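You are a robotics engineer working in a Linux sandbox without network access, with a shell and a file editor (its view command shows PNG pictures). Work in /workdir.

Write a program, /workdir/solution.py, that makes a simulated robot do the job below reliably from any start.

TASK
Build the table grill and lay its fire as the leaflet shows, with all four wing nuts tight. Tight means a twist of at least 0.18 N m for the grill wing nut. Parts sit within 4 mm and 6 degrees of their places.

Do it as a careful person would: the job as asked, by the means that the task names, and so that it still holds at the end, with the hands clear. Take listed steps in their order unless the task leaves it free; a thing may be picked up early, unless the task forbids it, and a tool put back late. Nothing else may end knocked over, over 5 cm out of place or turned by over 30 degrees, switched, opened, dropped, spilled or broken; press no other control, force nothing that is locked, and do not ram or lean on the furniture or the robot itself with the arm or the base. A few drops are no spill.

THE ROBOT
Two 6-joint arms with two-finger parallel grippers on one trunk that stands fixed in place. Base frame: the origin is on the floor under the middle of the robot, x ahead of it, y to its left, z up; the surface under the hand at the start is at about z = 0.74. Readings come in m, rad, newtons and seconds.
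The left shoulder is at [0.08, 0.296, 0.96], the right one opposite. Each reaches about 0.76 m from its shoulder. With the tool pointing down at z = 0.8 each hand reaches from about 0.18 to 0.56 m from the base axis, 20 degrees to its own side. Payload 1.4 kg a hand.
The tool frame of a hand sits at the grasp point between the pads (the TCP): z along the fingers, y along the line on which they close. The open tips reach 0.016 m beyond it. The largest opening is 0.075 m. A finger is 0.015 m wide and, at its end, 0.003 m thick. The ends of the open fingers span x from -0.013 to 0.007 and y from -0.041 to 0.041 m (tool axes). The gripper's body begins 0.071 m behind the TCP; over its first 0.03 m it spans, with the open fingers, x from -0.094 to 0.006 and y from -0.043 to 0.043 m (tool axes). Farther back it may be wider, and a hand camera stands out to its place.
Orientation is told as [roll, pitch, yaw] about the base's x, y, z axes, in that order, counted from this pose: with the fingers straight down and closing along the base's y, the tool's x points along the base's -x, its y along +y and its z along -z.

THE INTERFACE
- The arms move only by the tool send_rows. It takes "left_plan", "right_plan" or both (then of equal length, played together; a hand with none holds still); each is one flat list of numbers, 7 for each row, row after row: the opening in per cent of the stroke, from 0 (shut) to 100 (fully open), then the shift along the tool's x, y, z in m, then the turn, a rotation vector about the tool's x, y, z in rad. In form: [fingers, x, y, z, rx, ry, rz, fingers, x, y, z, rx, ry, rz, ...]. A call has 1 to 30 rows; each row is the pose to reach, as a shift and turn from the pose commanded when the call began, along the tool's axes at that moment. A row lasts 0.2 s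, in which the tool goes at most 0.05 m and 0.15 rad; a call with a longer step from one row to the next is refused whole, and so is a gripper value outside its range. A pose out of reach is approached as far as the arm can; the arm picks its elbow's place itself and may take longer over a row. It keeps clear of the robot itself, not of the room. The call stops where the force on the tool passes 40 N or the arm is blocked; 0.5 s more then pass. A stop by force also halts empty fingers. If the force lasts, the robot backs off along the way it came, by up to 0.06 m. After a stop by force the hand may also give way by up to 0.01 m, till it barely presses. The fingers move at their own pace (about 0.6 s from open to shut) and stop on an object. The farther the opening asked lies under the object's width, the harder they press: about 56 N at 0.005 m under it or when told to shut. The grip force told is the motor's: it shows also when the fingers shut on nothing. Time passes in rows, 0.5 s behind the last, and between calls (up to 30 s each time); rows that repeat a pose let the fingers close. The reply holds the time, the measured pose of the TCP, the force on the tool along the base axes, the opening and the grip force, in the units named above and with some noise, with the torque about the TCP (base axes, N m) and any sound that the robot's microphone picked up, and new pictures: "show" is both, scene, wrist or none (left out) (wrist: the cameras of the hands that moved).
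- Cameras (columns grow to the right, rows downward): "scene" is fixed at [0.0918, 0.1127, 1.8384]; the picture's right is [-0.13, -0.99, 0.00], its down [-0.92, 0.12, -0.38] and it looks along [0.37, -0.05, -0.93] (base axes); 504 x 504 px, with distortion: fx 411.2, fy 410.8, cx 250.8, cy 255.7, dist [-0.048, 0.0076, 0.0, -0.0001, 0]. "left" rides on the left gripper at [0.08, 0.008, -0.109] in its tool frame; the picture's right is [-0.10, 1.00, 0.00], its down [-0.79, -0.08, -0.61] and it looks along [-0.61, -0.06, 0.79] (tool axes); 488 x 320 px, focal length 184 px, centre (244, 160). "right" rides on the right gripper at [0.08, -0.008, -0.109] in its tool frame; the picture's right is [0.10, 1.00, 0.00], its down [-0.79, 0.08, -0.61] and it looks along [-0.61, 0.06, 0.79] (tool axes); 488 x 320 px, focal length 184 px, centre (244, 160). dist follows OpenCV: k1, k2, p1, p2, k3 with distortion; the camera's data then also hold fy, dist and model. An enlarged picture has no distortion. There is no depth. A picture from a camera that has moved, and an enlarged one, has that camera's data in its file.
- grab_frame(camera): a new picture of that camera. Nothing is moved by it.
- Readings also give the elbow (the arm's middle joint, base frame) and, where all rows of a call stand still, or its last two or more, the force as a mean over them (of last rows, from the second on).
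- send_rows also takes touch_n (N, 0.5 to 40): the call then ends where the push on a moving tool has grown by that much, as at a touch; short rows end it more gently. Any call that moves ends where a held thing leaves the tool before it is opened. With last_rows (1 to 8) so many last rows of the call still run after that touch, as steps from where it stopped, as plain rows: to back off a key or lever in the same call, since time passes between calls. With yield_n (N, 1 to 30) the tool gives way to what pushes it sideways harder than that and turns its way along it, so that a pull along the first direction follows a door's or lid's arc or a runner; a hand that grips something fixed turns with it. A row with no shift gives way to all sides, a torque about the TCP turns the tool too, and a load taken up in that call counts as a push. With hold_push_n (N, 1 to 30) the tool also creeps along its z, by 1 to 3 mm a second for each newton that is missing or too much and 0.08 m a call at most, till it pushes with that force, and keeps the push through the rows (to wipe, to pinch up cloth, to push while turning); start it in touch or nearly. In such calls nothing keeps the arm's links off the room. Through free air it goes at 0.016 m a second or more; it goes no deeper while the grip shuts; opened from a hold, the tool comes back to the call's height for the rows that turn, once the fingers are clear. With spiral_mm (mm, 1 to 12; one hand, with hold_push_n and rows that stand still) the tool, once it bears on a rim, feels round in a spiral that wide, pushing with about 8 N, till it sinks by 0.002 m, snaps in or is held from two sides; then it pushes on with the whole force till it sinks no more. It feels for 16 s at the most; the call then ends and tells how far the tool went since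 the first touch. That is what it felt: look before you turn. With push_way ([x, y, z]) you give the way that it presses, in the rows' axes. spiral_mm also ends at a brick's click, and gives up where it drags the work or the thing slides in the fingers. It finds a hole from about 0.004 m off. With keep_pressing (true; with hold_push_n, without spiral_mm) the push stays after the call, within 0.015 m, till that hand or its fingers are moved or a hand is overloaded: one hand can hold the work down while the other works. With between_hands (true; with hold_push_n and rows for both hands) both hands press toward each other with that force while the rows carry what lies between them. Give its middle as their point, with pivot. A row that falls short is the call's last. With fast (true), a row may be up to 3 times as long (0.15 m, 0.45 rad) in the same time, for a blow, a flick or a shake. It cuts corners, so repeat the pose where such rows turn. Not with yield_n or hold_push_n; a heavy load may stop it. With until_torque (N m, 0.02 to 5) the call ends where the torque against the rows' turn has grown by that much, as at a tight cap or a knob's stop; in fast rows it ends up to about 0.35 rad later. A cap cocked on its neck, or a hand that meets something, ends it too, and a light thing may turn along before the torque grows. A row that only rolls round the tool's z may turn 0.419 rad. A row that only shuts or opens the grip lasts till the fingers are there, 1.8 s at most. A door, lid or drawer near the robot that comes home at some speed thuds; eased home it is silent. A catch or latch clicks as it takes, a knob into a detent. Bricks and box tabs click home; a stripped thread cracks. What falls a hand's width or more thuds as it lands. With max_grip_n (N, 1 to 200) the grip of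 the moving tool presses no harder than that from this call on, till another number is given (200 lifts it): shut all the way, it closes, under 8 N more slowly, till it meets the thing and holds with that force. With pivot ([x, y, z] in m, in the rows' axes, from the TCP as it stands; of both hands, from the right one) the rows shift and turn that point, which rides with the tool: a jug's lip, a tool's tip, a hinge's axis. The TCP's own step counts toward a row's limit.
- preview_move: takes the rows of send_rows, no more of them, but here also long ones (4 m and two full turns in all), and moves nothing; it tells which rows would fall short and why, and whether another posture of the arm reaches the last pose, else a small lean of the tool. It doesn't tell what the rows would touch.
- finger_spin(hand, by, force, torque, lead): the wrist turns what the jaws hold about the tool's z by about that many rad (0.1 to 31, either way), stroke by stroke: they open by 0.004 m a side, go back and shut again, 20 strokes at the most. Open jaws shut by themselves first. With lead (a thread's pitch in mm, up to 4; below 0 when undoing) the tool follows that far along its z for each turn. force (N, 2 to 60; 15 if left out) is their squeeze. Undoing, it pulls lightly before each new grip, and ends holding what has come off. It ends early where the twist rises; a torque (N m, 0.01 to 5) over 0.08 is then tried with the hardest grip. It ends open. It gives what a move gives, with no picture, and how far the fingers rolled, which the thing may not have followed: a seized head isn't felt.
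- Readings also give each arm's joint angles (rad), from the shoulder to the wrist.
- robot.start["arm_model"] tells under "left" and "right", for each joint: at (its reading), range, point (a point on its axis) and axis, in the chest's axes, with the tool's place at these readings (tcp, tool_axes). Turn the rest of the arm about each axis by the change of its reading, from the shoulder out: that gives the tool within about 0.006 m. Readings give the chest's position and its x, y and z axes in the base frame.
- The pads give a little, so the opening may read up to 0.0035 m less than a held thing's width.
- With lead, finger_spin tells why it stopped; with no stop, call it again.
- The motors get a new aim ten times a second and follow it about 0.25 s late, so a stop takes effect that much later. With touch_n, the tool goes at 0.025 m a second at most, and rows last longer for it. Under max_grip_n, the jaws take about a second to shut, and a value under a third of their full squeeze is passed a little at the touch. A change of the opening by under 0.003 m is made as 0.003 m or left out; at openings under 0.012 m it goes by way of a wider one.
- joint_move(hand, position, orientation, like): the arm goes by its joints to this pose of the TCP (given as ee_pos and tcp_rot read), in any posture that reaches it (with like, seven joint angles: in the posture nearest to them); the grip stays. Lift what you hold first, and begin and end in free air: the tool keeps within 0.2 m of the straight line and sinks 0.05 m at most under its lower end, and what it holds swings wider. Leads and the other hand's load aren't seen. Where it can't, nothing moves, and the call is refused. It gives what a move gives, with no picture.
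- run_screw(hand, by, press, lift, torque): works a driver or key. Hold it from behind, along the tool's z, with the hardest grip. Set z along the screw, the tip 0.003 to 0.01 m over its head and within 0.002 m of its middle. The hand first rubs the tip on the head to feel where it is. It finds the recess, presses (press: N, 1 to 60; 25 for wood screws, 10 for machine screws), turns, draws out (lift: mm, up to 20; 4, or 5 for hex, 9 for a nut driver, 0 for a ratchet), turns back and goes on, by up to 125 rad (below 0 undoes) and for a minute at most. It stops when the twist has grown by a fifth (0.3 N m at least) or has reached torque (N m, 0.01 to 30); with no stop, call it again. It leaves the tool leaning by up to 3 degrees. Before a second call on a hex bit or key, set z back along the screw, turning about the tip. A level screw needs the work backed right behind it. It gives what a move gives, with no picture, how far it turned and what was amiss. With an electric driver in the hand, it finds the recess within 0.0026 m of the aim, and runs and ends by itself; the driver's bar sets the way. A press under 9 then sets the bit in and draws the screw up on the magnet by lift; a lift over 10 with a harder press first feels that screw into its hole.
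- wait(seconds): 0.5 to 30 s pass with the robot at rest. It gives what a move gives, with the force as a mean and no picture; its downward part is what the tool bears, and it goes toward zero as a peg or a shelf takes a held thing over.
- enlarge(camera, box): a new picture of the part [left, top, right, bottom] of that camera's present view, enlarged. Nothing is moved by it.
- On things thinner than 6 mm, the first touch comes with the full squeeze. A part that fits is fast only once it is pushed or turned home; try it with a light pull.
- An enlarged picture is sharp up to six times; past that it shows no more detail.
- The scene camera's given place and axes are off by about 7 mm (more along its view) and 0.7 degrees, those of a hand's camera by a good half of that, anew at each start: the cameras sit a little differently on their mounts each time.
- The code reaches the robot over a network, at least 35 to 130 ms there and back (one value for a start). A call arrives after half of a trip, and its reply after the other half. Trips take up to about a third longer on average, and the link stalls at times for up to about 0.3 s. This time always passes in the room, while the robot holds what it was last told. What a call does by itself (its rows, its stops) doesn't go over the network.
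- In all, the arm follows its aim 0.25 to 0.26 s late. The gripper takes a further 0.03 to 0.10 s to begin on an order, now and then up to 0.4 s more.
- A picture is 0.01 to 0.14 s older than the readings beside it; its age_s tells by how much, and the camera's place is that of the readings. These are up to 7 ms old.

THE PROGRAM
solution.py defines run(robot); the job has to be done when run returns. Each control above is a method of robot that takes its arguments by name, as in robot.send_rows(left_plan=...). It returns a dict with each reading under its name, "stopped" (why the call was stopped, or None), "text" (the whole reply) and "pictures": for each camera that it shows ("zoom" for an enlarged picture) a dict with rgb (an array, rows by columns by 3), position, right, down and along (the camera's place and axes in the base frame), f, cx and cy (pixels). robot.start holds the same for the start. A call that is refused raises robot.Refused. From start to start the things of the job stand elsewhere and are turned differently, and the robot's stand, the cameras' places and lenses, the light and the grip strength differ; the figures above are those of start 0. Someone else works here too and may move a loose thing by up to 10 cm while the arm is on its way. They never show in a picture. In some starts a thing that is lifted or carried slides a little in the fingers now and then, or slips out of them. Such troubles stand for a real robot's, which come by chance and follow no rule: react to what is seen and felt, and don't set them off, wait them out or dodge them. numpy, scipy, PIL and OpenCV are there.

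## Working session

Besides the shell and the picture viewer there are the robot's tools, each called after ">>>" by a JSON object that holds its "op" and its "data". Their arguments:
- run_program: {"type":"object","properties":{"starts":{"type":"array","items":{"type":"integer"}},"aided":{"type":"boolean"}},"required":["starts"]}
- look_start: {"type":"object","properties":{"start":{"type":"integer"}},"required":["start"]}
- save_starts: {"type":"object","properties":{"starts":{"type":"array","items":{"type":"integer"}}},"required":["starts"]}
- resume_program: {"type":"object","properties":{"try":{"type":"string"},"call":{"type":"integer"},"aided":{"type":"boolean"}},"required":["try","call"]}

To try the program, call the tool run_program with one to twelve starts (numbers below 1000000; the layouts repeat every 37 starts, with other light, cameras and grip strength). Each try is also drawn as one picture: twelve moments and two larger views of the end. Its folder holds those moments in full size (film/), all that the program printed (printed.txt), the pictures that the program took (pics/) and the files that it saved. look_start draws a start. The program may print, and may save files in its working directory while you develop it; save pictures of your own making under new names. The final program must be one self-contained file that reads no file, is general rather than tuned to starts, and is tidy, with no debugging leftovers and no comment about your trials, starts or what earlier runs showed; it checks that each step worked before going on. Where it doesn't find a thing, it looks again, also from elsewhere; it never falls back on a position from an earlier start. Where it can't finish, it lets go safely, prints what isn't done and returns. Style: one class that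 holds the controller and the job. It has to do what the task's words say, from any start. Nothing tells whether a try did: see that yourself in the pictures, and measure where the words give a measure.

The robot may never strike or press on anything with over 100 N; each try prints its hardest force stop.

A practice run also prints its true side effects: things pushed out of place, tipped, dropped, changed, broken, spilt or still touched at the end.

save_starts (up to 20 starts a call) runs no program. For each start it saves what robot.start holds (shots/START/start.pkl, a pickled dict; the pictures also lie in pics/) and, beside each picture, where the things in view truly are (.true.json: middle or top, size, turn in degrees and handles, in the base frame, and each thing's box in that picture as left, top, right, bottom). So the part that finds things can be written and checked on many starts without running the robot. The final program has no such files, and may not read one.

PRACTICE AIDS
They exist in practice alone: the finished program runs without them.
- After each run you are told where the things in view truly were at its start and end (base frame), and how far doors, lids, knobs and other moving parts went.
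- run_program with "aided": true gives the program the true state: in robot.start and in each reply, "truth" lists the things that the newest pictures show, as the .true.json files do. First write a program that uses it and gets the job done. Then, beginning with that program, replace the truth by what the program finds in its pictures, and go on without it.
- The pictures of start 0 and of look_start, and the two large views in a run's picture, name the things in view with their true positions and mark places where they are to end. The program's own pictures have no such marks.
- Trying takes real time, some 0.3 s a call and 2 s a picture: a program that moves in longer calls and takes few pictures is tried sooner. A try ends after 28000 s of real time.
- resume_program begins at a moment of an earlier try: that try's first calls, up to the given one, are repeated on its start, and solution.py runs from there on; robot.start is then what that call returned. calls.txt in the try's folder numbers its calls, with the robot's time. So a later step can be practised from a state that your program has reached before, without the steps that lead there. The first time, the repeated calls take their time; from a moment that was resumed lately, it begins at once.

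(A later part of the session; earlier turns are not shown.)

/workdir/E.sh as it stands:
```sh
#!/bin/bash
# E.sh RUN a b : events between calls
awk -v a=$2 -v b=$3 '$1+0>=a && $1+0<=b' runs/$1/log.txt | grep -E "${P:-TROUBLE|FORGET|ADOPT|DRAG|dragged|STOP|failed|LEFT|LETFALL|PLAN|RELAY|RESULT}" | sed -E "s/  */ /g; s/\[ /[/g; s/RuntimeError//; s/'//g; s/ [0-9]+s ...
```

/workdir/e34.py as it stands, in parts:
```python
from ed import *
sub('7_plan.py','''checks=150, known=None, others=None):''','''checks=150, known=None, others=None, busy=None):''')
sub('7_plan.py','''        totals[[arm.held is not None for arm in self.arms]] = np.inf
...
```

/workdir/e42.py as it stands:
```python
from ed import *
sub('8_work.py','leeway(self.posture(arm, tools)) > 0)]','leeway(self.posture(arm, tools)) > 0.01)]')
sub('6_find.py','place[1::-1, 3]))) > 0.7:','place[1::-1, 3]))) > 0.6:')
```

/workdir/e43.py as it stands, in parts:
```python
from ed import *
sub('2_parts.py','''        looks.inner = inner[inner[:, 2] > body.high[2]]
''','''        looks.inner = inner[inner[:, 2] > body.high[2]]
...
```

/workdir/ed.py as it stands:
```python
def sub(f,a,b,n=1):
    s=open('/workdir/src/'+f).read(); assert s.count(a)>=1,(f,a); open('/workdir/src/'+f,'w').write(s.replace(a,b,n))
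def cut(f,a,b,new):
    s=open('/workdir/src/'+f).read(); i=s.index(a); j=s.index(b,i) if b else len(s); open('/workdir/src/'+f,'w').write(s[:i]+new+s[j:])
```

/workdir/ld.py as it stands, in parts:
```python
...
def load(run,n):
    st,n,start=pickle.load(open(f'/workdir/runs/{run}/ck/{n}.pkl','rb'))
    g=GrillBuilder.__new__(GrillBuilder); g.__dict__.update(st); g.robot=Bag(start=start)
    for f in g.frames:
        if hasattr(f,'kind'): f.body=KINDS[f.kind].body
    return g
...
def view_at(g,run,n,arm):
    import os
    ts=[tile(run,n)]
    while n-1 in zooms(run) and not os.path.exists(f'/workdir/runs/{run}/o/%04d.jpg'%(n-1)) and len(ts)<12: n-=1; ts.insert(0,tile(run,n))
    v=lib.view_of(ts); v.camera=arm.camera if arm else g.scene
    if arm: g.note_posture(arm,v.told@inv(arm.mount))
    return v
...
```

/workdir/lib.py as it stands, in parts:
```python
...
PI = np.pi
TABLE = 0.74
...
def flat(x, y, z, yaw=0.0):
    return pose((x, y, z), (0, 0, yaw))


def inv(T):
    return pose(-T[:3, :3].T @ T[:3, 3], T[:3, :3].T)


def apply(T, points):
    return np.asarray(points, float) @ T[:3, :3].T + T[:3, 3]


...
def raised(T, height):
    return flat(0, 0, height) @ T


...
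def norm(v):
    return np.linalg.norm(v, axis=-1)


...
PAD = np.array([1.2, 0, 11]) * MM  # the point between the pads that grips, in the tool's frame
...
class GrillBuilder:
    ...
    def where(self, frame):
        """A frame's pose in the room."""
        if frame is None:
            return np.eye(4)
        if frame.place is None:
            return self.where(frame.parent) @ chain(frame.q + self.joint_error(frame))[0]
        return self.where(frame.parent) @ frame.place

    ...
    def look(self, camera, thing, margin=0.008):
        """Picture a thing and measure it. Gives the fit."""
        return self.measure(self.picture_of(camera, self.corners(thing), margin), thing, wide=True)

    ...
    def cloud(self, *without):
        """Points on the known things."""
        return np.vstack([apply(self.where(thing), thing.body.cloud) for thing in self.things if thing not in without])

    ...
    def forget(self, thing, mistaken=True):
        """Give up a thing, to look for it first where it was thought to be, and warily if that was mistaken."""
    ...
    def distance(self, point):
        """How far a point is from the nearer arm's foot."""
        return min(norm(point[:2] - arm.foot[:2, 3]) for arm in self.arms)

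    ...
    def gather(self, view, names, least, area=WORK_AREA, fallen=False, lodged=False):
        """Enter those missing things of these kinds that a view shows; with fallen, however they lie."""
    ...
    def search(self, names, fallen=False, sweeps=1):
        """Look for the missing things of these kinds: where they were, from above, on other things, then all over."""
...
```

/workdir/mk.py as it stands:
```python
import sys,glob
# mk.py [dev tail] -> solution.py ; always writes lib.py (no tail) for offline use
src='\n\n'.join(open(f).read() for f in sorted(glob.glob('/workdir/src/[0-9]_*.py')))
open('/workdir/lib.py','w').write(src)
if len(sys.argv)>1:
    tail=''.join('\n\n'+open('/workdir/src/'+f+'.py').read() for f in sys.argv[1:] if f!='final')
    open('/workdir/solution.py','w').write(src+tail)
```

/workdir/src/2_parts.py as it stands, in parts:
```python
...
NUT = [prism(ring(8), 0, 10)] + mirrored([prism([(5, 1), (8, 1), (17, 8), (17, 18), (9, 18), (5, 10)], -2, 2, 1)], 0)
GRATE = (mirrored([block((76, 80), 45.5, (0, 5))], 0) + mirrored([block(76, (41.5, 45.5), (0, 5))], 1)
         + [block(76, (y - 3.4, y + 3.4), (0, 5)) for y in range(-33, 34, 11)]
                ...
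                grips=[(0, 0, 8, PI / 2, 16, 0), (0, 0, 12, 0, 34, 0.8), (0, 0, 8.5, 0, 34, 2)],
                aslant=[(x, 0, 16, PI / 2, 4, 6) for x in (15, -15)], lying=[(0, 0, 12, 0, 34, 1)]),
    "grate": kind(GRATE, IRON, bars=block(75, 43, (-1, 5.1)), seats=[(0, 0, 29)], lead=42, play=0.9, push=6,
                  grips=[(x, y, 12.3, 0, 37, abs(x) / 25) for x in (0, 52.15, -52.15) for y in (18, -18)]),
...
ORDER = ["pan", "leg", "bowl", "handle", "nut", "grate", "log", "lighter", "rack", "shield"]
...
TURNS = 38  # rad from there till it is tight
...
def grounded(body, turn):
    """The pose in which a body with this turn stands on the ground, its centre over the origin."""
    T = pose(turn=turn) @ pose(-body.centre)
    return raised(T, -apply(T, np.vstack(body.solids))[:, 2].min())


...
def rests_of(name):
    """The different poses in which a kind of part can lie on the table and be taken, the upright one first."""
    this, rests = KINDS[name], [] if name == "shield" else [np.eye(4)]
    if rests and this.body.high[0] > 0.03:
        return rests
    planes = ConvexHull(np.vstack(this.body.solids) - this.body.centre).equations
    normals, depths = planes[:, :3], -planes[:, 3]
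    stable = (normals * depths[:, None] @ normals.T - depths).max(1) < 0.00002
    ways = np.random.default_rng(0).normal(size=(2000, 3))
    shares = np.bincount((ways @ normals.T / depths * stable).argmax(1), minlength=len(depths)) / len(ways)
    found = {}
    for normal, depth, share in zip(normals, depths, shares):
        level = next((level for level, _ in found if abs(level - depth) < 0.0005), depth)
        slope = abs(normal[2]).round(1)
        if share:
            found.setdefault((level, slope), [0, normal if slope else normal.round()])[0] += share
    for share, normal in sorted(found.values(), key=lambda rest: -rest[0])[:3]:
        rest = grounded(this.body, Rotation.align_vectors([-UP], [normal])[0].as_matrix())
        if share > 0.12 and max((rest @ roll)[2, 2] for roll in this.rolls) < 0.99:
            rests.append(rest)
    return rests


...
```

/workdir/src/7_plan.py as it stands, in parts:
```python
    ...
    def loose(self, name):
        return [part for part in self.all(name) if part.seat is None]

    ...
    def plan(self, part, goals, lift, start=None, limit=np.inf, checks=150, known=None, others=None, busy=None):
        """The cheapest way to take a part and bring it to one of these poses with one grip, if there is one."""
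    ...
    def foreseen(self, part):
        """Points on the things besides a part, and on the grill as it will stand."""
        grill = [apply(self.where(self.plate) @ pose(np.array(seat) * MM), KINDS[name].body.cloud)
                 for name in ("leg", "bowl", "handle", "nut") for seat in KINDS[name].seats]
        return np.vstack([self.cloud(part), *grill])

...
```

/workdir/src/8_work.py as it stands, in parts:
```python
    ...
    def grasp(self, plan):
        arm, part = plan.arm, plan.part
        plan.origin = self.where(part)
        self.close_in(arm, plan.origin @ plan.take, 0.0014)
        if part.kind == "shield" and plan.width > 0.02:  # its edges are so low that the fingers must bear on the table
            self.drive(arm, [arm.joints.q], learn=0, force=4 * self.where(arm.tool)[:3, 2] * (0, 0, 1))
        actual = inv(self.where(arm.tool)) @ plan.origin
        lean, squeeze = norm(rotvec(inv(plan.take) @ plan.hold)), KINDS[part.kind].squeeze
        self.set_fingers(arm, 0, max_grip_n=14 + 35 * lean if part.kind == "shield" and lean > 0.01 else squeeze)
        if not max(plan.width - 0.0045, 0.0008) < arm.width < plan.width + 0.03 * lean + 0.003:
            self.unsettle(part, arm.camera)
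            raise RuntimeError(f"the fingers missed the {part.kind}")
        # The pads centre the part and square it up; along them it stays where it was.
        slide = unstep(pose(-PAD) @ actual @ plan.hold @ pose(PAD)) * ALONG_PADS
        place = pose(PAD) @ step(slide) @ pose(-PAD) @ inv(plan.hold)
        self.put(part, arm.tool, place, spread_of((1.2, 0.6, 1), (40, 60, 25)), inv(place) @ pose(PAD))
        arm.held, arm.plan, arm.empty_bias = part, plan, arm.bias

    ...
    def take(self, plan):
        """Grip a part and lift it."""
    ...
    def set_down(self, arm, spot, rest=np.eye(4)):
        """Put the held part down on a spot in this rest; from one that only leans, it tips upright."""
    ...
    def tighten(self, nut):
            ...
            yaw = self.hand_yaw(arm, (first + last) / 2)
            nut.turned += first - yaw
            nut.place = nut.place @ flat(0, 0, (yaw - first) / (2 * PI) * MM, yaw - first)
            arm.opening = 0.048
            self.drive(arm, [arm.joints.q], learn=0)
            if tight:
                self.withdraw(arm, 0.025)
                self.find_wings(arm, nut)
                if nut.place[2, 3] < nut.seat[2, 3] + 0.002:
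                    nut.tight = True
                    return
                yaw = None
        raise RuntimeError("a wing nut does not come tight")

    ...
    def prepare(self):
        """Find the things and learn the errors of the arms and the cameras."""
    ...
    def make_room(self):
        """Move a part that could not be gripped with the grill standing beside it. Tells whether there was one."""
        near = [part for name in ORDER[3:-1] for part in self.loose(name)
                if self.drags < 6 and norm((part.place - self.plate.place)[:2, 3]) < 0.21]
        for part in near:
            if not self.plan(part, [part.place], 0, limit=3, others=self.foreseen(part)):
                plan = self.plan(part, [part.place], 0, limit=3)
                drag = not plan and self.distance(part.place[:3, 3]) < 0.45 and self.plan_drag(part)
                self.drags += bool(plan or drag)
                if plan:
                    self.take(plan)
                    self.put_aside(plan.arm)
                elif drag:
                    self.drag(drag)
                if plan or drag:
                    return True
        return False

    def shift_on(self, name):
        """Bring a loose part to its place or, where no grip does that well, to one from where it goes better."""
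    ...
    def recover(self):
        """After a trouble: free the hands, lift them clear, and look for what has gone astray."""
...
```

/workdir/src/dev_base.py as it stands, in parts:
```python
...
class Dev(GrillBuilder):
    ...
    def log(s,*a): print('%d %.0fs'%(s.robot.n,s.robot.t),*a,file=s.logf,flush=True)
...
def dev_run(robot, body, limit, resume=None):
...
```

View /tmp/a.png

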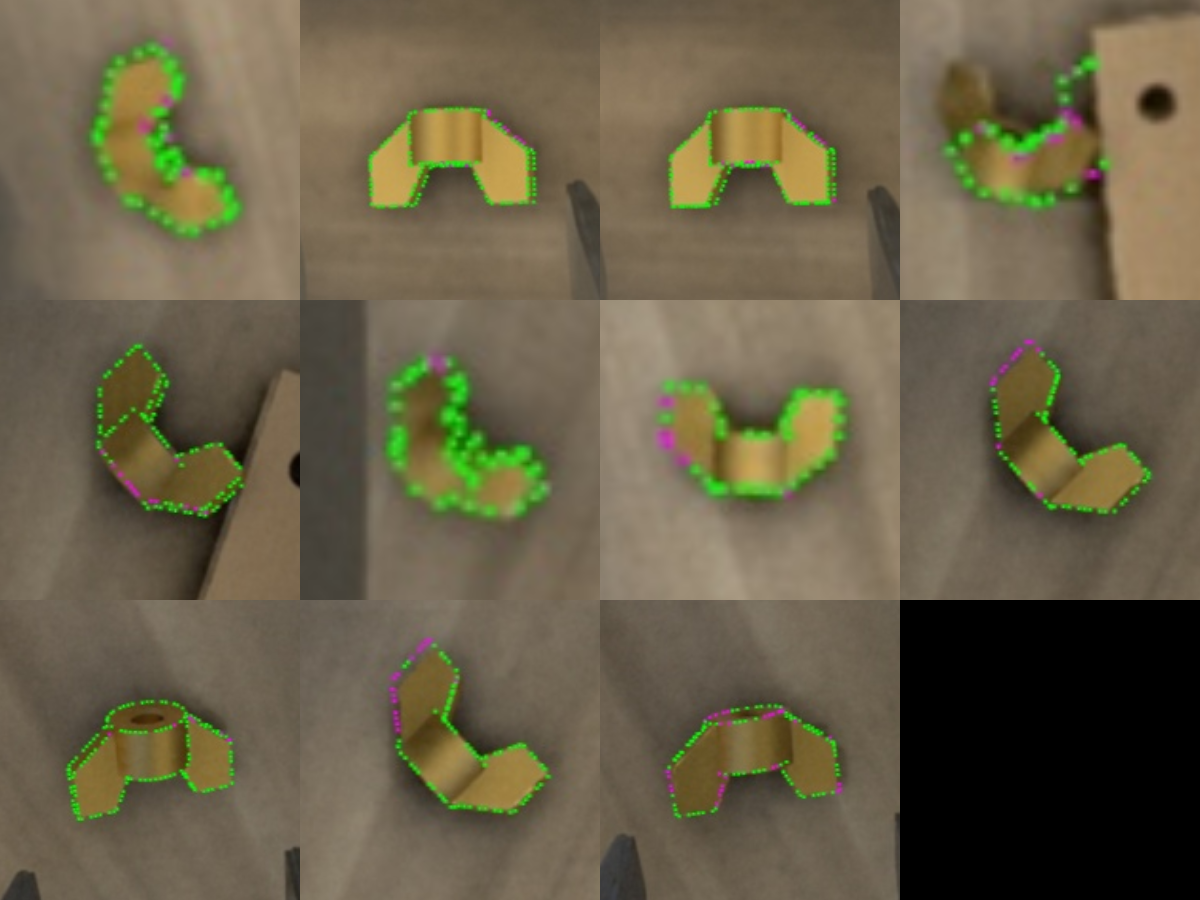

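```bash
cd /workdir && cat > e44.py <<'EOF'
from ed import *
sub('2_parts.py','''for x in (15, -15)], lying=[(0, 0, 12, 0, 34, 1)]),''','''for x in (15, -15)],
                lying=[(0, 0, 12, angle, 33, 1) for angle in (NUT_ROLL, -NUT_ROLL)]),''')
sub('2_parts.py','''GRATE = (''','''NUT_ROLL = 0.35  # rad by which a nut on its hub's side rolls till a wing bears
GRATE = (''')
sub('2_parts.py','''            rests.append(rest)
''','''            rolling = name == "nut" and abs(rest[2, 2]) < 0.1
            rests += [rest @ flat(0, 0, 0, roll) for roll in (NUT_ROLL, -NUT_ROLL)] if rolling else [rest]
''')
sub('8_work.py','''        if part.kind == "shield" and plan.width > 0.02:  # its edges are so low that the fingers must bear on the table
''','''        flat_lying = part.kind == "shield" or part.kind == "nut" and abs(plan.origin[2, 2]) < 0.3
        if flat_lying and plan.width > 0.02:  # its edges are so low that the fingers must bear on the table
''')
sub('7_plan.py','''        """Points on the things besides a part, and on the grill as it will stand."""
''','''        """Points on the things that will still be there when a part is due, and on the grill as it will stand."""
        gone = [other for name in ORDER[:ORDER.index(part.kind)] for other in self.loose(name)]
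''')
sub('7_plan.py','return np.vstack([self.cloud(part), *grill])','return np.vstack([self.cloud(part, *gone), *grill])')
EOF
python3 e44.py; timeout 200 python3 t94.py | tail -11; cat > t95.py <<'EOF'
from ld import *
import time,os
def dry(g,name):
    def sh(tag):
        def f(p):
            T=g.where(p.part)@p.take
            print('  ',tag,p.arm.name,'cost %.1f'%p.cost,'z',T[:3,2].round(2).tolist(),'y',T[2,1].round(2),*((apply(p.hold,PAD)*1000,p.width,p.opening) if tag!='drag' else (p.shift*1000,p.press)),*( (p.spot[:3,3]*1000,p.rest[2,2].round(2),(p.spot@p.rest@p.hold)[:3,2].round(2).tolist()) if hasattr(p,'rest') else ()))
        return f
    g.drag,g.take,g.mount=sh('drag'),sh('relay'),sh('mount'); g.set_down=lambda *a:0
    t=time.time()
    try: g.shift_on(name)
    except RuntimeError as e: print('  ',e)
    print('   %.1fs'%(time.time()-t))
if __name__=='__main__':
    for run,ck,n in (('070_start116',1069,1072),('070_start125',1414,1430)):
        cks=[int(f[:-4]) for f in os.listdir(f'runs/{run}/ck')]; g=load(run,min(cks,key=lambda c:abs(c-n)))
        for t in g.loose('nut'): g.things.remove(t)
        arm=g.arms[0]; arm.width=.05; v=view_at(g,run,n,arm); c=np.array((0.18,0.247) if '116' in run else (0.239,0.294))
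        g.phantoms=[]; g.tried=[]; g.gather(v,['nut'],.5,c+np.array([[-.06],[.06]]),True); print(run,g.things[-1].place[2,:3]*100,g.drags); dry(g,'nut')
    for ck in (509,529,545,741):
        g=load('070_start134',ck); g.tried=[]; print(ck,g.drags); dry(g,'handle')
    for run in ('070_start125','070_start116','070_start134'):
        ck=int([l for l in open(f'runs/{run}/log.txt') if 'DONE pan' in l][0].split()[0]); g=load(run,ck)
        for name in ORDER[3:-1]:
            for p in g.loose(name):
                if norm((p.place-g.plate.place)[:2,3])<.21 or p.place[0,3]<.19:
                    a,b=g.plan(p,[p.place],0,others=g.foreseen(p)),g.plan(p,[p.place],0); print(run,name,p.place[:2,3]*1000,a and round(a.cost,1),b and round(b.cost,1))
EOF
timeout 400 python3 t95.py
```

```text
116 1069 ['0.43', '1.05', '0.92', '0.91'] exam 0.78 [34.3 93.9 -0. ]
116 1072 ['0.24', '0.92', '0.69', '0.45'] exam 0.78 [34.3 93.9 -0. ]
116 1105 ['0.25', '0.91', '0.65', '0.39'] exam 0.78 [34.3 93.9 -0. ]
125 183 ['0.50', '0.83', '0.90', '0.75'] exam 0.76 [-34.3  93.9   0. ]
125 187 ['0.28', '0.64', '0.86', '0.53'] exam 0.67 [-34.3  93.9   0. ]
125 1213 ['0.43', '0.68', '0.87', '0.87'] exam 0.71 [ -0.  80. -60.]
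125 1423 ['0.46', '0.95', '1.06', '0.73'] exam 0.83 [-34.3  93.9  -0. ]
125 1427 ['0.30', '0.70', '1.02', '0.53'] exam 0.80 [-34.3  93.9   0. ]
125 1430 ['0.27', '0.47', '0.97', '0.40'] exam 0.81 [-34.3  93.9  -0. ]
125 2046 ['0.32', '0.73', '1.02', '0.52'] exam 0.79 [-34.3  93.9   0. ]
125 2049 ['0.36', '0.60', '0.96', '0.47'] exam 0.77 [-34.3  93.9  -0. ]
070_start116 [34.3 93.9 -0. ] 1
   mount left cost 12.8 z [-0.5, -0.03, -0.87] y -0.0 [ 0.  0. 12.] 0.033 0.041
   5.2s
070_start125 [-34.3  93.9  -0. ] 0
   mount left cost 12.8 z [-0.18, -0.47, -0.87] y 0.0 [ 0.  0. 12.] 0.033 0.041
   5.2s
509 0
   drag left cost 4.2 z [0.0, 0.0, -1.0] y -0.0 [-11.5 -27.7   0. ] 0.40064386922639766
   15.6s
529 1
   relay right cost 8.2 z [0.19, 0.24, -0.95] y 0.17 [  0. -62.  11.] 0.022 0.03 [ 240. -160.  740.] 1.0 [-0.0, 0.26, -0.97]
   5.5s
545 2
   relay right cost 6.9 z [0.02, 0.38, -0.92] y -0.0 [  0. -62.  11.] 0.022 0.041999999999999996 [ 240. -160.  740.] 1.0 [-0.0, 0.38, -0.92]
   4.8s
741 3
   relay right cost 4.6 z [0.01, -0.0, -1.0] y 0.01 [  0. -62.  11.] 0.022 0.041999999999999996 [240.  60. 740.] 1.0 [0.0, 0.0, -1.0]
   3.2s
070_start125 handle [275.5 251.6] 0.6 0.6
070_start125 nut [317.9 399.3] 0.8 0.8
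070_start125 nut [485.7 391.3] 0.8 1.2
070_start125 nut [428.7 391.6] 0.8 0.8
070_start125 nut [212.7 273.7] None 3.2
070_start125 log [316.5  31.9] 1.6 0.0
070_start125 lighter [498.9  34.1] 0.0 0.0
070_start116 handle [ 194.5 -103. ] None None
070_start116 handle [183.9  93. ] None None
070_start116 nut [340.  204.1] 1.2 0.8
070_start116 nut [171.1 257.3] None None
070_start134 handle [503.4 -33.9] None None
070_start134 nut [281.4   0.1] 1.2 0.9
070_start134 lighter [227.1 -42.3] 0.5 0.5
070_start134 lighter [279.4 160.1] 0.0 0.0
```

```bash
cd /workdir && cat > e45.py <<'EOF'
from ed import *
sub('8_work.py','''            if not self.plan(part, [part.place], 0, limit=3, others=self.foreseen(part)):
                plan = self.plan(part, [part.place], 0, limit=3)
''','''            later = self.plan(part, [part.place], 0, limit=9, others=self.foreseen(part)) or Bag(cost=9)
            if later.cost > 3:
                plan = self.plan(part, [part.place], 0, limit=max(3, later.cost - 2))
''')
sub('8_work.py','''                if nut.place[2, 3] < nut.seat[2, 3] + 0.002:
''','''                if (nut.place - nut.seat)[2, 3] < (0.0035 if nut.turned > TURNS - 3 else 0.002):
''')
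EOF
python3 e45.py; grep -ohiE "[a-z ]*(crack|sound|thud|click)[a-z :]*" runs/070_*/calls.log | sort | uniq -c; cat > src/dev_x18.py <<'EOF'
def body(d):
    d.prepare()
    for nut in sorted(d.loose('nut'),key=lambda p:abs(d.distance(p.place[:3,3])-.33))[:2]:
        try:
            end=raised(grounded(nut.body,(1.1,0,0)),0.004)
            frames=np.array([flat(*nut.place[:2,3],TABLE,y) for y in np.arange(12)*PI/6])
            p=d.plan(nut,frames@end,0.025,checks=400)
            if not p: d.log('RESULT no tip plan'); continue
            d.take(p); d.set_down(p.arm,frames[p.goal],end)
            for _ in range(2):
                old=list(d.things); d.forget(nut,False); d.search(['nut'],True); d.tried=[]
                nut=[n for n in d.loose('nut') if n not in old][0]
                goals=[flat(0.4,0.15,TABLE+.085,y) for y in np.arange(12)*PI/6]
                p=d.plan(nut,goals,0.03,checks=400)
                if not p: d.log('RESULT no plan'); break
                d.take(p); d.log('RESULT taken',nut.place[2,2],'%.2f'%d.look(p.arm.camera,nut).score)
                d.set_down(p.arm,flat(*p.origin[:2,3],TABLE),inv(flat(*p.origin[:2,3],TABLE))@p.origin)
        except (RuntimeError,IndexError) as e:
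            d.log('TROUBLE',e); d.recover()
def run(robot): dev_run(robot,body,560)
EOF
python3 mk.py dev_base dev_show dev_x18 && timeout 100 python3 - <<'EOF'
from ld import *
g=load('070_start120',int([l for l in open('runs/070_start120/log.txt') if 'prepared' in l][0].split()[0]))
for nut in sorted(g.loose('nut'),key=lambda p:abs(g.distance(p.place[:3,3])-.33))[:2]:
    end=raised(grounded(nut.body,(1.1,0,0)),0.004)
    frames=np.array([flat(*nut.place[:2,3],TABLE,y) for y in np.arange(12)*PI/6])
    p=g.plan(nut,frames@end,0.025,checks=400); print(p and p.cost)
EOF
```

```text
None
None
```

```bash
cd /workdir && timeout 100 python3 - <<'EOF'
from ld import *
g=load('070_start120',int([l for l in open('runs/070_start120/log.txt') if 'prepared' in l][0].split()[0]))
for nut in sorted(g.loose('nut'),key=lambda p:abs(g.distance(p.place[:3,3])-.33)):
  out=[]
  for a,h in ((1.1,.004),(1.1,.01),(1.0,.01)):
    end=raised(grounded(nut.body,(a,0,0)),h)
    frames=np.array([flat(*nut.place[:2,3],TABLE,y) for y in np.arange(12)*PI/6])
    p=g.plan(nut,frames@end,0.025,checks=400); out.append(p and round(p.cost,1))
  p=g.plan(nut,[nut.place],0)
  print(nut.place[:2,3]*1000,out,p and p.cost)
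EOF
```

```text
[388.2 332.9] [None, None, np.float64(7.5)] 0.8000000003099481
[348.2 632.5] [None, None, np.float64(8.1)] 0.80000000012717
[238.8 223.2] [np.float64(3.8), np.float64(3.8), np.float64(3.1)] 0.8000000004391195
[240.7 294.3] [np.float64(3.7), np.float64(3.7), np.float64(3.1)] 0.8000000001848768
```

```bash
cd /workdir && cat > src/dev_x18.py <<'EOF'
def body(d):
    d.prepare()
    for nut in sorted(d.loose('nut'),key=lambda p:abs(d.distance(p.place[:3,3])-.3))[:2]:
        try:
            frames=np.array([flat(*nut.place[:2,3],TABLE,y) for y in np.arange(12)*PI/6])
            for a in (1.15,-1.15):
                end=raised(grounded(nut.body,(a,0,0)),0.007)
                p=d.plan(nut,frames@end,0.025,checks=400)
                if p: break
            if not p: d.log('RESULT no tip plan'); continue
            d.take(p); d.set_down(p.arm,frames[p.goal],end)
            for _ in range(2):
                old=list(d.things); d.forget(nut,False); d.search(['nut'],True); d.tried=[]
                nut=[n for n in d.loose('nut') if n not in old][0]
                goals=[flat(0.4,0.15,TABLE+.085,y) for y in np.arange(12)*PI/6]
                p=d.plan(nut,goals,0.03,checks=400) or d.plan(nut,[nut.place],0)
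                if not p: d.log('RESULT no plan'); break
                d.take(p); d.log('RESULT taken','%.2f'%d.look(p.arm.camera,nut).score)
                d.set_down(p.arm,flat(*p.origin[:2,3],TABLE),inv(flat(*p.origin[:2,3],TABLE))@p.origin)
        except (RuntimeError,IndexError) as e:
            d.log('TROUBLE',e); d.recover()
def run(robot): dev_run(robot,body,420)
EOF
python3 mk.py dev_base dev_show dev_x18 && python3 -c "import solution"
```

```text
(no output)
```

>>> {"op": "run_program", "data": {"starts": [120,123,125,130]}}

```text
start 120: the program ran to its end; ended at 283 s after 238 calls; force stops 0; side effects: none; picture: runs/071_start120/film.png
truly, at the start (base frame, m): grill foot plate middle [0.415, 0.14, 0.752], turned -99.0 degrees; ash pan middle [0.325, 0.5, 0.748], turned 96.0 degrees; grill leg middle [0.535, 0.281, 0.789], turned -90.0 degrees; grill leg middle [0.535, 0.237, 0.789], turned -90.0 degrees; grill leg middle [0.535, 0.193, 0.789], turned -90.0 degrees; grill leg middle [0.535, 0.149, 0.789], turned -90.0 degrees; fire bowl middle [0.507, 0.472, 0.762], turned -97.0 degrees; grill handle middle [0.257, 0.372, 0.747], turned -95.0 degrees; grill handle middle [0.215, 0.003, 0.747], turned -166.0 degrees; charcoal grate middle [0.581, -0.139, 0.747], turned 100.0 degrees; charcoal log middle [0.54, -0.261, 0.754], turned -90.0 degrees; charcoal log middle [0.289, -0.271, 0.754], turned -42.0 degrees; charcoal log middle [0.606, 0.039, 0.754], turned -64.0 degrees; wood-wool firelighter middle [0.233, 0.116, 0.755], turned 176.0 degrees; wood-wool firelighter middle [0.391, -0.266, 0.755], turned -103.0 degrees; cooking rack middle [0.358, -0.104, 0.759], turned -43.0 degrees
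truly, at the end (base frame, m): grill foot plate middle [0.359, 0.17, 0.752], turned -111.0 degrees; ash pan middle [0.325, 0.5, 0.748], turned 96.0 degrees; grill leg middle [0.535, 0.281, 0.789], turned -90.0 degrees; grill leg middle [0.535, 0.237, 0.789], turned -90.0 degrees; grill leg middle [0.535, 0.193, 0.789], turned -90.0 degrees; grill leg middle [0.535, 0.149, 0.789], turned -90.0 degrees; fire bowl middle [0.507, 0.472, 0.762], turned -97.0 degrees; grill handle middle [0.257, 0.372, 0.747], turned -95.0 degrees; grill handle middle [0.215, 0.003, 0.747], turned -166.0 degrees; charcoal grate middle [0.581, -0.139, 0.747], turned 100.0 degrees; charcoal log middle [0.54, -0.261, 0.754], turned -90.0 degrees; charcoal log middle [0.289, -0.271, 0.754], turned -42.0 degrees; charcoal log middle [0.606, 0.039, 0.754], turned -64.0 degrees; wood-wool firelighter middle [0.233, 0.116, 0.755], turned 176.0 degrees; wood-wool firelighter middle [0.391, -0.266, 0.755], turned -103.0 degrees; cooking rack middle [0.358, -0.104, 0.759], turned -43.0 degrees

start 123: the program ran to its end; ended at 208 s after 176 calls; force stops 0; side effects: none; picture: runs/071_start123/film.png
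truly, at the start (base frame, m): grill foot plate middle [0.392, 0.043, 0.752], turned -94.0 degrees; ash pan middle [0.355, 0.278, 0.748], turned 101.0 degrees; grill leg middle [0.535, 0.181, 0.789], turned -90.0 degrees; grill leg middle [0.535, 0.137, 0.789], turned -90.0 degrees; grill leg middle [0.535, 0.093, 0.789], turned -90.0 degrees; grill leg middle [0.535, 0.049, 0.789], turned -90.0 degrees; fire bowl middle [0.539, 0.374, 0.762], turned 95.0 degrees; grill handle middle [0.238, 0.098, 0.747], turned -1.0 degrees; grill handle middle [0.274, -0.069, 0.747], turned 6.0 degrees; charcoal grate middle [0.558, -0.224, 0.747], turned -94.0 degrees; charcoal log middle [0.326, -0.371, 0.754], turned 98.0 degrees; charcoal log middle [0.654, -0.405, 0.754], turned -101.0 degrees; charcoal log middle [0.452, -0.331, 0.754], turned 161.0 degrees; wood-wool firelighter middle [0.329, -0.517, 0.755], turned 156.0 degrees; wood-wool firelighter middle [0.228, -0.079, 0.755], turned -99.0 degrees; cooking rack middle [0.296, -0.242, 0.759], turned -20.0 degrees
truly, at the end (base frame, m): grill foot plate middle [0.392, 0.043, 0.752], turned -94.0 degrees; ash pan middle [0.355, 0.278, 0.748], turned 101.0 degrees; grill leg middle [0.535, 0.181, 0.789], turned -90.0 degrees; grill leg middle [0.535, 0.137, 0.789], turned -90.0 degrees; grill leg middle [0.535, 0.093, 0.789], turned -90.0 degrees; grill leg middle [0.535, 0.049, 0.789], turned -90.0 degrees; fire bowl middle [0.539, 0.374, 0.762], turned 95.0 degrees; grill handle middle [0.238, 0.098, 0.747], turned -1.0 degrees; grill handle middle [0.274, -0.069, 0.747], turned 6.0 degrees; charcoal grate middle [0.558, -0.224, 0.747], turned -94.0 degrees; charcoal log middle [0.326, -0.371, 0.754], turned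 98.0 degrees; charcoal log middle [0.654, -0.405, 0.754], turned -101.0 degrees; charcoal log middle [0.452, -0.331, 0.754], turned 161.0 degrees; wood-wool firelighter middle [0.329, -0.517, 0.755], turned 156.0 degrees; wood-wool firelighter middle [0.228, -0.079, 0.755], turned -99.0 degrees; cooking rack middle [0.296, -0.242, 0.759], turned -20.0 degrees

start 125: the program ran to its end; ended at 301 s after 294 calls; force stops 0; side effects: none; picture: runs/071_start125/film.png
truly, at the start (base frame, m): grill foot plate middle [0.394, 0.21, 0.752], turned -86.0 degrees; ash pan middle [0.356, 0.602, 0.748], turned 154.0 degrees; grill leg middle [0.535, 0.331, 0.789], turned -90.0 degrees; grill leg middle [0.535, 0.287, 0.789], turned -90.0 degrees; grill leg middle [0.535, 0.243, 0.789], turned -90.0 degrees; grill leg middle [0.535, 0.199, 0.789], turned -90.0 degrees; fire bowl middle [0.612, 0.509, 0.762], turned -8.0 degrees; grill handle middle [0.272, 0.248, 0.747], turned 6.0 degrees; grill handle middle [0.241, 0.019, 0.747], turned -6.0 degrees; charcoal grate middle [0.589, -0.14, 0.747], turned 82.0 degrees; charcoal log middle [0.25, -0.166, 0.754], turned 8.0 degrees; charcoal log middle [0.309, 0.029, 0.754], turned 11.0 degrees; charcoal log middle [0.406, -0.325, 0.754], turned -10.0 degrees; wood-wool firelighter middle [0.45, -0.186, 0.755], turned 64.0 degrees; wood-wool firelighter middle [0.491, 0.028, 0.755], turned -92.0 degrees; cooking rack middle [0.398, -0.037, 0.759], turned -92.0 degrees
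truly, at the end (base frame, m): grill foot plate middle [0.394, 0.21, 0.752], turned -86.0 degrees; ash pan middle [0.356, 0.602, 0.748], turned 154.0 degrees; grill leg middle [0.535, 0.331, 0.789], turned -90.0 degrees; grill leg middle [0.535, 0.287, 0.789], turned -90.0 degrees; grill leg middle [0.535, 0.243, 0.789], turned -90.0 degrees; grill leg middle [0.535, 0.199, 0.789], turned -90.0 degrees; fire bowl middle [0.612, 0.509, 0.762], turned -8.0 degrees; grill handle middle [0.272, 0.248, 0.747], turned 6.0 degrees; grill handle middle [0.241, 0.019, 0.747], turned -6.0 degrees; charcoal grate middle [0.589, -0.14, 0.747], turned 82.0 degrees; charcoal log middle [0.25, -0.166, 0.754], turned 8.0 degrees; charcoal log middle [0.309, 0.029, 0.754], turned 11.0 degrees; charcoal log middle [0.406, -0.325, 0.754], turned -10.0 degrees; wood-wool firelighter middle [0.45, -0.186, 0.755], turned 64.0 degrees; wood-wool firelighter middle [0.491, 0.028, 0.755], turned -92.0 degrees; cooking rack middle [0.398, -0.037, 0.759], turned -92.0 degrees

start 130: the program ran to its end; ended at 311 s after 283 calls; force stops 0; side effects: none; picture: runs/071_start130/film.png
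truly, at the start (base frame, m): grill foot plate middle [0.371, 0.176, 0.752], turned -82.0 degrees; ash pan middle [0.341, 0.527, 0.748], turned -156.0 degrees; grill leg middle [0.535, 0.281, 0.789], turned -90.0 degrees; grill leg middle [0.535, 0.237, 0.789], turned -90.0 degrees; grill leg middle [0.535, 0.193, 0.789], turned -90.0 degrees; grill leg middle [0.535, 0.149, 0.789], turned -90.0 degrees; fire bowl middle [0.576, 0.505, 0.762], turned 102.0 degrees; grill handle middle [0.248, 0.206, 0.747], turned 4.0 degrees; grill handle middle [0.225, -0.1, 0.747], turned 165.0 degrees; charcoal grate middle [0.605, -0.167, 0.747], turned -176.0 degrees; charcoal log middle [0.435, -0.42, 0.754], turned -131.0 degrees; charcoal log middle [0.288, -0.306, 0.754], turned -72.0 degrees; charcoal log middle [0.54, -0.315, 0.754], turned -35.0 degrees; wood-wool firelighter middle [0.321, -0.141, 0.755], turned 178.0 degrees; wood-wool firelighter middle [0.507, -0.056, 0.755], turned -157.0 degrees; cooking rack middle [0.421, -0.068, 0.759], turned -84.0 degrees
truly, at the end (base frame, m): grill foot plate middle [0.371, 0.176, 0.752], turned -82.0 degrees; ash pan middle [0.341, 0.527, 0.748], turned -156.0 degrees; grill leg middle [0.535, 0.281, 0.789], turned -90.0 degrees; grill leg middle [0.535, 0.237, 0.789], turned -90.0 degrees; grill leg middle [0.535, 0.193, 0.789], turned -90.0 degrees; grill leg middle [0.535, 0.149, 0.789], turned -90.0 degrees; fire bowl middle [0.576, 0.505, 0.762], turned 102.0 degrees; grill handle middle [0.248, 0.206, 0.747], turned 4.0 degrees; grill handle middle [0.225, -0.1, 0.747], turned 165.0 degrees; charcoal grate middle [0.605, -0.167, 0.747], turned -176.0 degrees; charcoal log middle [0.435, -0.42, 0.754], turned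 -131.0 degrees; charcoal log middle [0.288, -0.306, 0.754], turned -72.0 degrees; charcoal log middle [0.54, -0.315, 0.754], turned -35.0 degrees; wood-wool firelighter middle [0.321, -0.141, 0.755], turned 178.0 degrees; wood-wool firelighter middle [0.507, -0.056, 0.755], turned -157.0 degrees; cooking rack middle [0.421, -0.068, 0.759], turned -84.0 degrees
```

```bash
cd /workdir && for r in runs/071_*; do echo == $r; n=$(grep -m1 prepared $r/log.txt | cut -d' ' -f1); P="TROUBLE|ADOPT|PLAN|RESULT|held" N=26 W=100 ./E.sh ${r#runs/} $((n+25)) 9999 | sed 's/seat table pad//'; done
```

```text
== runs/071_start120
105 ADOPT nut [391 330 752] up [0. 80 -60] 
109 ADOPT nut [391 328 752] up [-0. 80 -60] 
109 PLAN nut 35 left cost 2.9  [0. 2.4 10] tilt -1 L 0.00 from [391 328]
121 held [0.3 -0.1 -0.6 -3.8 -1.6 0.9] w32.6
122 RESULT taken 0.89
135 ADOPT nut [391 329 752] up [0. 80 -60] 
139 ADOPT nut [390 331 752] up [-0. 80 -60] 
139 PLAN nut 37 left cost 2.9  [0. 2.4 10] tilt -1 L 0.00 from [390 331]
151 held [1.4 -0. -0.9 -3.6 2.2 -1.6] w32.6
152 RESULT taken 0.89
159 PLAN nut 30 left cost 4.2  [0. 0. 12] tilt 30 L 0.00 from [238 223]
169 held [-0.1 -0. -0.4 9.6 -10 -0.7] w32.6
184 ADOPT nut [238 224 752] up [0. 80 -60] 
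188 ADOPT nut [237 225 752] up [0. 80 -60] 
188 PLAN nut 39 left cost 2.9  [0. 2.4 10] tilt -1 L 0.00 from [237 226]
200 held [-0.3 -0. -0.3 -0.8 -3. 2.1] w32.6
201 RESULT taken 0.91
214 ADOPT nut [239 223 752] up [0. 80 -60] 
218 ADOPT nut [239 224 752] up [0. 80 -60] 
218 PLAN nut 41 left cost 2.9  [0. 2.4 10] tilt -1 L 0.00 from [239 224]
230 held [0.8 0. -0.4 4.8 0.6 -1.8] w32.6
231 RESULT taken 0.90
== runs/071_start123
108 held [-0.1 0.1 -0.5 4.2 -11 3. ] w32.7
121 ADOPT nut [285 457 752] up [-0. 80 -60] 
125 ADOPT nut [285 457 752] up [-0. 80 -60] 
125 PLAN nut 37 left cost 2.9  [0. 2.4 10] tilt -1 L 0.00 from [285 457]
137 held [0.2 -0.1 -1.5 -2.8 11 3.1] w32.7
138 RESULT taken 0.84
151 ADOPT nut [282 456 752] up [0. 80 -60] 
155 ADOPT nut [281 456 752] up [-0. 80 -60] 
155 PLAN nut 39 left cost 2.9  [0. 2.4 10] tilt -1 L 0.00 from [281 456]
168 held [0.7 -0.1 -0.3 -10 10 13] w32.7
169 RESULT taken 0.83
== runs/071_start125
148 ADOPT nut [316 400 752] up [-0. 80 -60] 
152 ADOPT nut [315 401 752] up [0. 80 -60] 
152 PLAN nut 35 left cost 2.9  [0. 2.4 10] tilt -1 L 0.00 from [315 401]
164 held [-0.3 -0.1 0.1 -0.5 -0.9 5.6] w32.8
165 RESULT taken 0.87
178 ADOPT nut [316 401 752] up [0. 80 -60] 
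182 ADOPT nut [314 402 752] up [0. 80 -60] 
182 PLAN nut 37 left cost 2.9  [0. 2.4 10] tilt -1 L 0.00 from [314 402]
196 held [-0.3 -0.1 -0.5 7.6 -3.9 -9.9] w32.8
197 RESULT taken 0.89
204 PLAN nut 30 left cost 7.3  [0. 0. 12] tilt -22 L 0.00 from [429 392]
222 held [-0.1 0. -2.7 -2.3 -21 -5.3] w32.8
235 ADOPT nut [431 391 752] up [-0. 80 -60] 
239 ADOPT nut [430 393 752] up [0. 80 -60] 
239 PLAN nut 39 left cost 2.9  [0. 2.4 10] tilt -1 L 0.00 from [430 393]
253 held [-0.5 -0.1 -0.6 -4.1 -4.7 3.1] w32.8
254 RESULT taken 0.89
267 ADOPT nut [432 391 752] up [-0. 80 -60] 
271 ADOPT nut [432 390 752] up [0. 80 -60] 
271 PLAN nut 41 left cost 2.9  [0. 2.4 10] tilt -1 L 0.00 from [432 390]
286 held [0.1 -0. -0.5 8.5 -0.5 7.6] w32.8
287 RESULT taken 0.90
== runs/071_start130
146 ADOPT nut [341 343 752] up [-0. 80 -60] 
152 ADOPT nut [340 344 752] up [0. 80 -60] 
152 PLAN nut 35 left cost 2.9  [-0. 2.4 10] tilt 1 L 0.00 from [340 344]
164 held [0.1 -0. -1. -5.1 7.6 0.7] w32.7
165 RESULT taken 0.69
178 ADOPT nut [343 344 752] up [0. 80 -60] 
184 ADOPT nut [344 343 752] up [0. 80 -60] 
184 PLAN nut 37 left cost 2.9  [-0. 2.4 10] tilt 1 L 0.00 from [344 344]
196 held [0.3 -0. -0.2 -5.7 9.2 -4.2] w32.7
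197 RESULT taken 0.69
204 PLAN nut 26 left cost 3.9  [0. 0. 12] tilt 30 L 0.00 from [234 477]
216 held [-0.2 -0.1 -0.9 -6. -5.8 -2.6] w32.7
229 ADOPT nut [234 480 752] up [0. 80 -60] 
233 ADOPT nut [233 481 752] up [-0. 80 -60] 
233 PLAN nut 39 left cost 2.9  [0. 2.4 10] tilt -1 L 0.00 from [233 481]
245 held [0.5 -0.1 -0.3 2.1 -0.3 5.2] w32.7
246 RESULT taken 0.89
259 ADOPT nut [232 479 752] up [0. 80 -60] 
263 ADOPT nut [232 480 752] up [0. 80 -60] 
263 PLAN nut 41 left cost 2.9  [0. 2.4 10] tilt -1 L 0.00 from [231 480]
275 held [-0.6 -0.1 -0.6 2.7 -1.3 -7.1] w32.7
276 RESULT taken 0.88
```

```bash
cd /workdir && ls && cat mk.py && awk 'length>120' src/[0-9]_*.py | head && wc -l src/*.py && cat src/dev_x8.py && cat src/dev_x17.py && cat S.sh E.sh
```

```text
C.sh
E.sh
L.sh
S.sh
__pycache__
b1.py
b2.py
b3.py
b4.py
b5.py
b6.py
b7.py
bench.py
cal0.pkl
cal2.pkl
cal4.pkl
cal5.pkl
cand
closeups.py
crop.py
cu.pkl
dev.py
dev2.py
e1.py
e10.py
e11.py
e12.py
e13.py
e14.py
e15.py
e2.py
e20.py
e21.py
e22.py
e23.py
e24.py
e25.py
e26.py
e27.py
e28.py
e29.py
e3.py
e30.py
e31.py
e32.py
e33.py
e34.py
e35.py
e36.py
e37.py
e38.py
e39.py
e4.py
e40.py
e41.py
e42.py
e43.py
e44.py
e45.py
e5.py
e6.py
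e7.py
e8.py
e9.py
ed.py
ev.sh
geo.py
kin.py
lay
ld.py
lg.sh
lib.py
mk.py
mont.py
ov.py
parfit.py
parts.py
pics
plan.pkl
runs
shots
solution.py
src
start0
sv.py
t1.py
t10.py
t11.py
t12.py
t13.py
t14.py
t15.py
t16.py
t17.py
t18.py
t19.py
t2.py
t20.py
t21.py
t22.py
t23.py
t24.py
t25.py
t26.py
t27.py
t28.py
t29.py
t3.py
t30.py
t31.py
t32.py
t33.py
t34.py
t35.py
t4.py
t40.py
t41.py
t42.py
t43.py
t44.py
t45.py
t46.py
t47.py
t48.py
t49.py
t5.py
t50.py
t51.py
t52.py
t53.py
t54.py
t55.py
t56.py
t57.py
t58.py
t59.py
t6.py
t60.py
t61.py
t62.py
t63.py
t64.py
t65.py
t66.py
t67.py
t68.py
t69.py
t7.py
t70.py
t71.py
t72.py
t73.py
t74.py
t75.py
t8.py
t80.py
t81.py
t82.py
t83.py
t84.py
t85.py
t86.py
t87.py
t88.py
t9.py
t90.py
t91.py
t92.py
t93.py
t94.py
t95.py
v
viz.py
import sys,glob
# mk.py [dev tail] -> solution.py ; always writes lib.py (no tail) for offline use
src='\n\n'.join(open(f).read() for f in sorted(glob.glob('/workdir/src/[0-9]_*.py')))
open('/workdir/lib.py','w').write(src)
if len(sys.argv)>1:
    tail=''.join('\n\n'+open('/workdir/src/'+f+'.py').read() for f in sys.argv[1:] if f!='final')
    open('/workdir/solution.py','w').write(src+tail)
   191 src/1_geometry.py
   180 src/2_parts.py
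   315 src/3_vision.py
   218 src/4_arm.py
   420 src/5_job.py
   233 src/6_find.py
   298 src/7_plan.py
   581 src/8_work.py
   137 src/dev_base.py
     5 src/dev_cal.py
     4 src/dev_show.py
    23 src/dev_x1.py
    23 src/dev_x10.py
    29 src/dev_x11.py
    21 src/dev_x12.py
    19 src/dev_x13.py
    21 src/dev_x14.py
    30 src/dev_x15.py
    10 src/dev_x16.py
     4 src/dev_x17.py
    22 src/dev_x18.py
    19 src/dev_x2.py
     3 src/dev_x3.py
    20 src/dev_x4.py
    18 src/dev_x5.py
    15 src/dev_x6.py
    27 src/dev_x7.py
     3 src/dev_x8.py
    12 src/dev_x9.py
  2901 total
def body(d):
    d.nt=0; d.log('LEFT',d.build()); d.finish()
def run(robot): dev_run(robot,body,7200)
def body(d):
    d.nt=0; d.most=0
    d.advance('leg')
def run(robot): dev_run(robot,body,420)
#!/bin/bash
for r in runs/$1_*; do echo -n "${r#runs/} "; grep -h LEFT $r/log.txt | cut -d' ' -f3- | tr '\n' ' '; grep "stroke.*True" $r/log.txt | sed -E 's/.*sum ([0-9.]+).* T ([0-9.]+) h ([-0-9.]+).*/\1:\2:\3/' | tr '\n' ' '; grep RESULT $r/log.txt | tail -1 | sed -E 's/.*RESULT//; s/  */ /g'| tr '\n' ' '; grep -h "set_in failed" $r/log.txt | sed -E "s/.*\('the //; s/'\)//; s/does not go //" | sort | uniq -c | tr -s ' \n' ' '; echo; done
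#!/bin/bash
# E.sh RUN a b : events between calls
awk -v a=$2 -v b=$3 '$1+0>=a && $1+0<=b' runs/$1/log.txt | grep -E "${P:-TROUBLE|FORGET|ADOPT|DRAG|dragged|STOP|failed|LEFT|LETFALL|PLAN|RELAY|RESULT}" | sed -E "s/  */ /g; s/\[ /[/g; s/RuntimeError//; s/'//g; s/ [0-9]+s / /; s/([0-9]{2,})\.[0-9]? ?\]/\1]/g; s/([0-9]{2,})\.[0-9]? /\1 /g; s/yaws.*lean/L/; s/shift_on, //" | cut -c1-${W:-130} | head -${N:-30}
```

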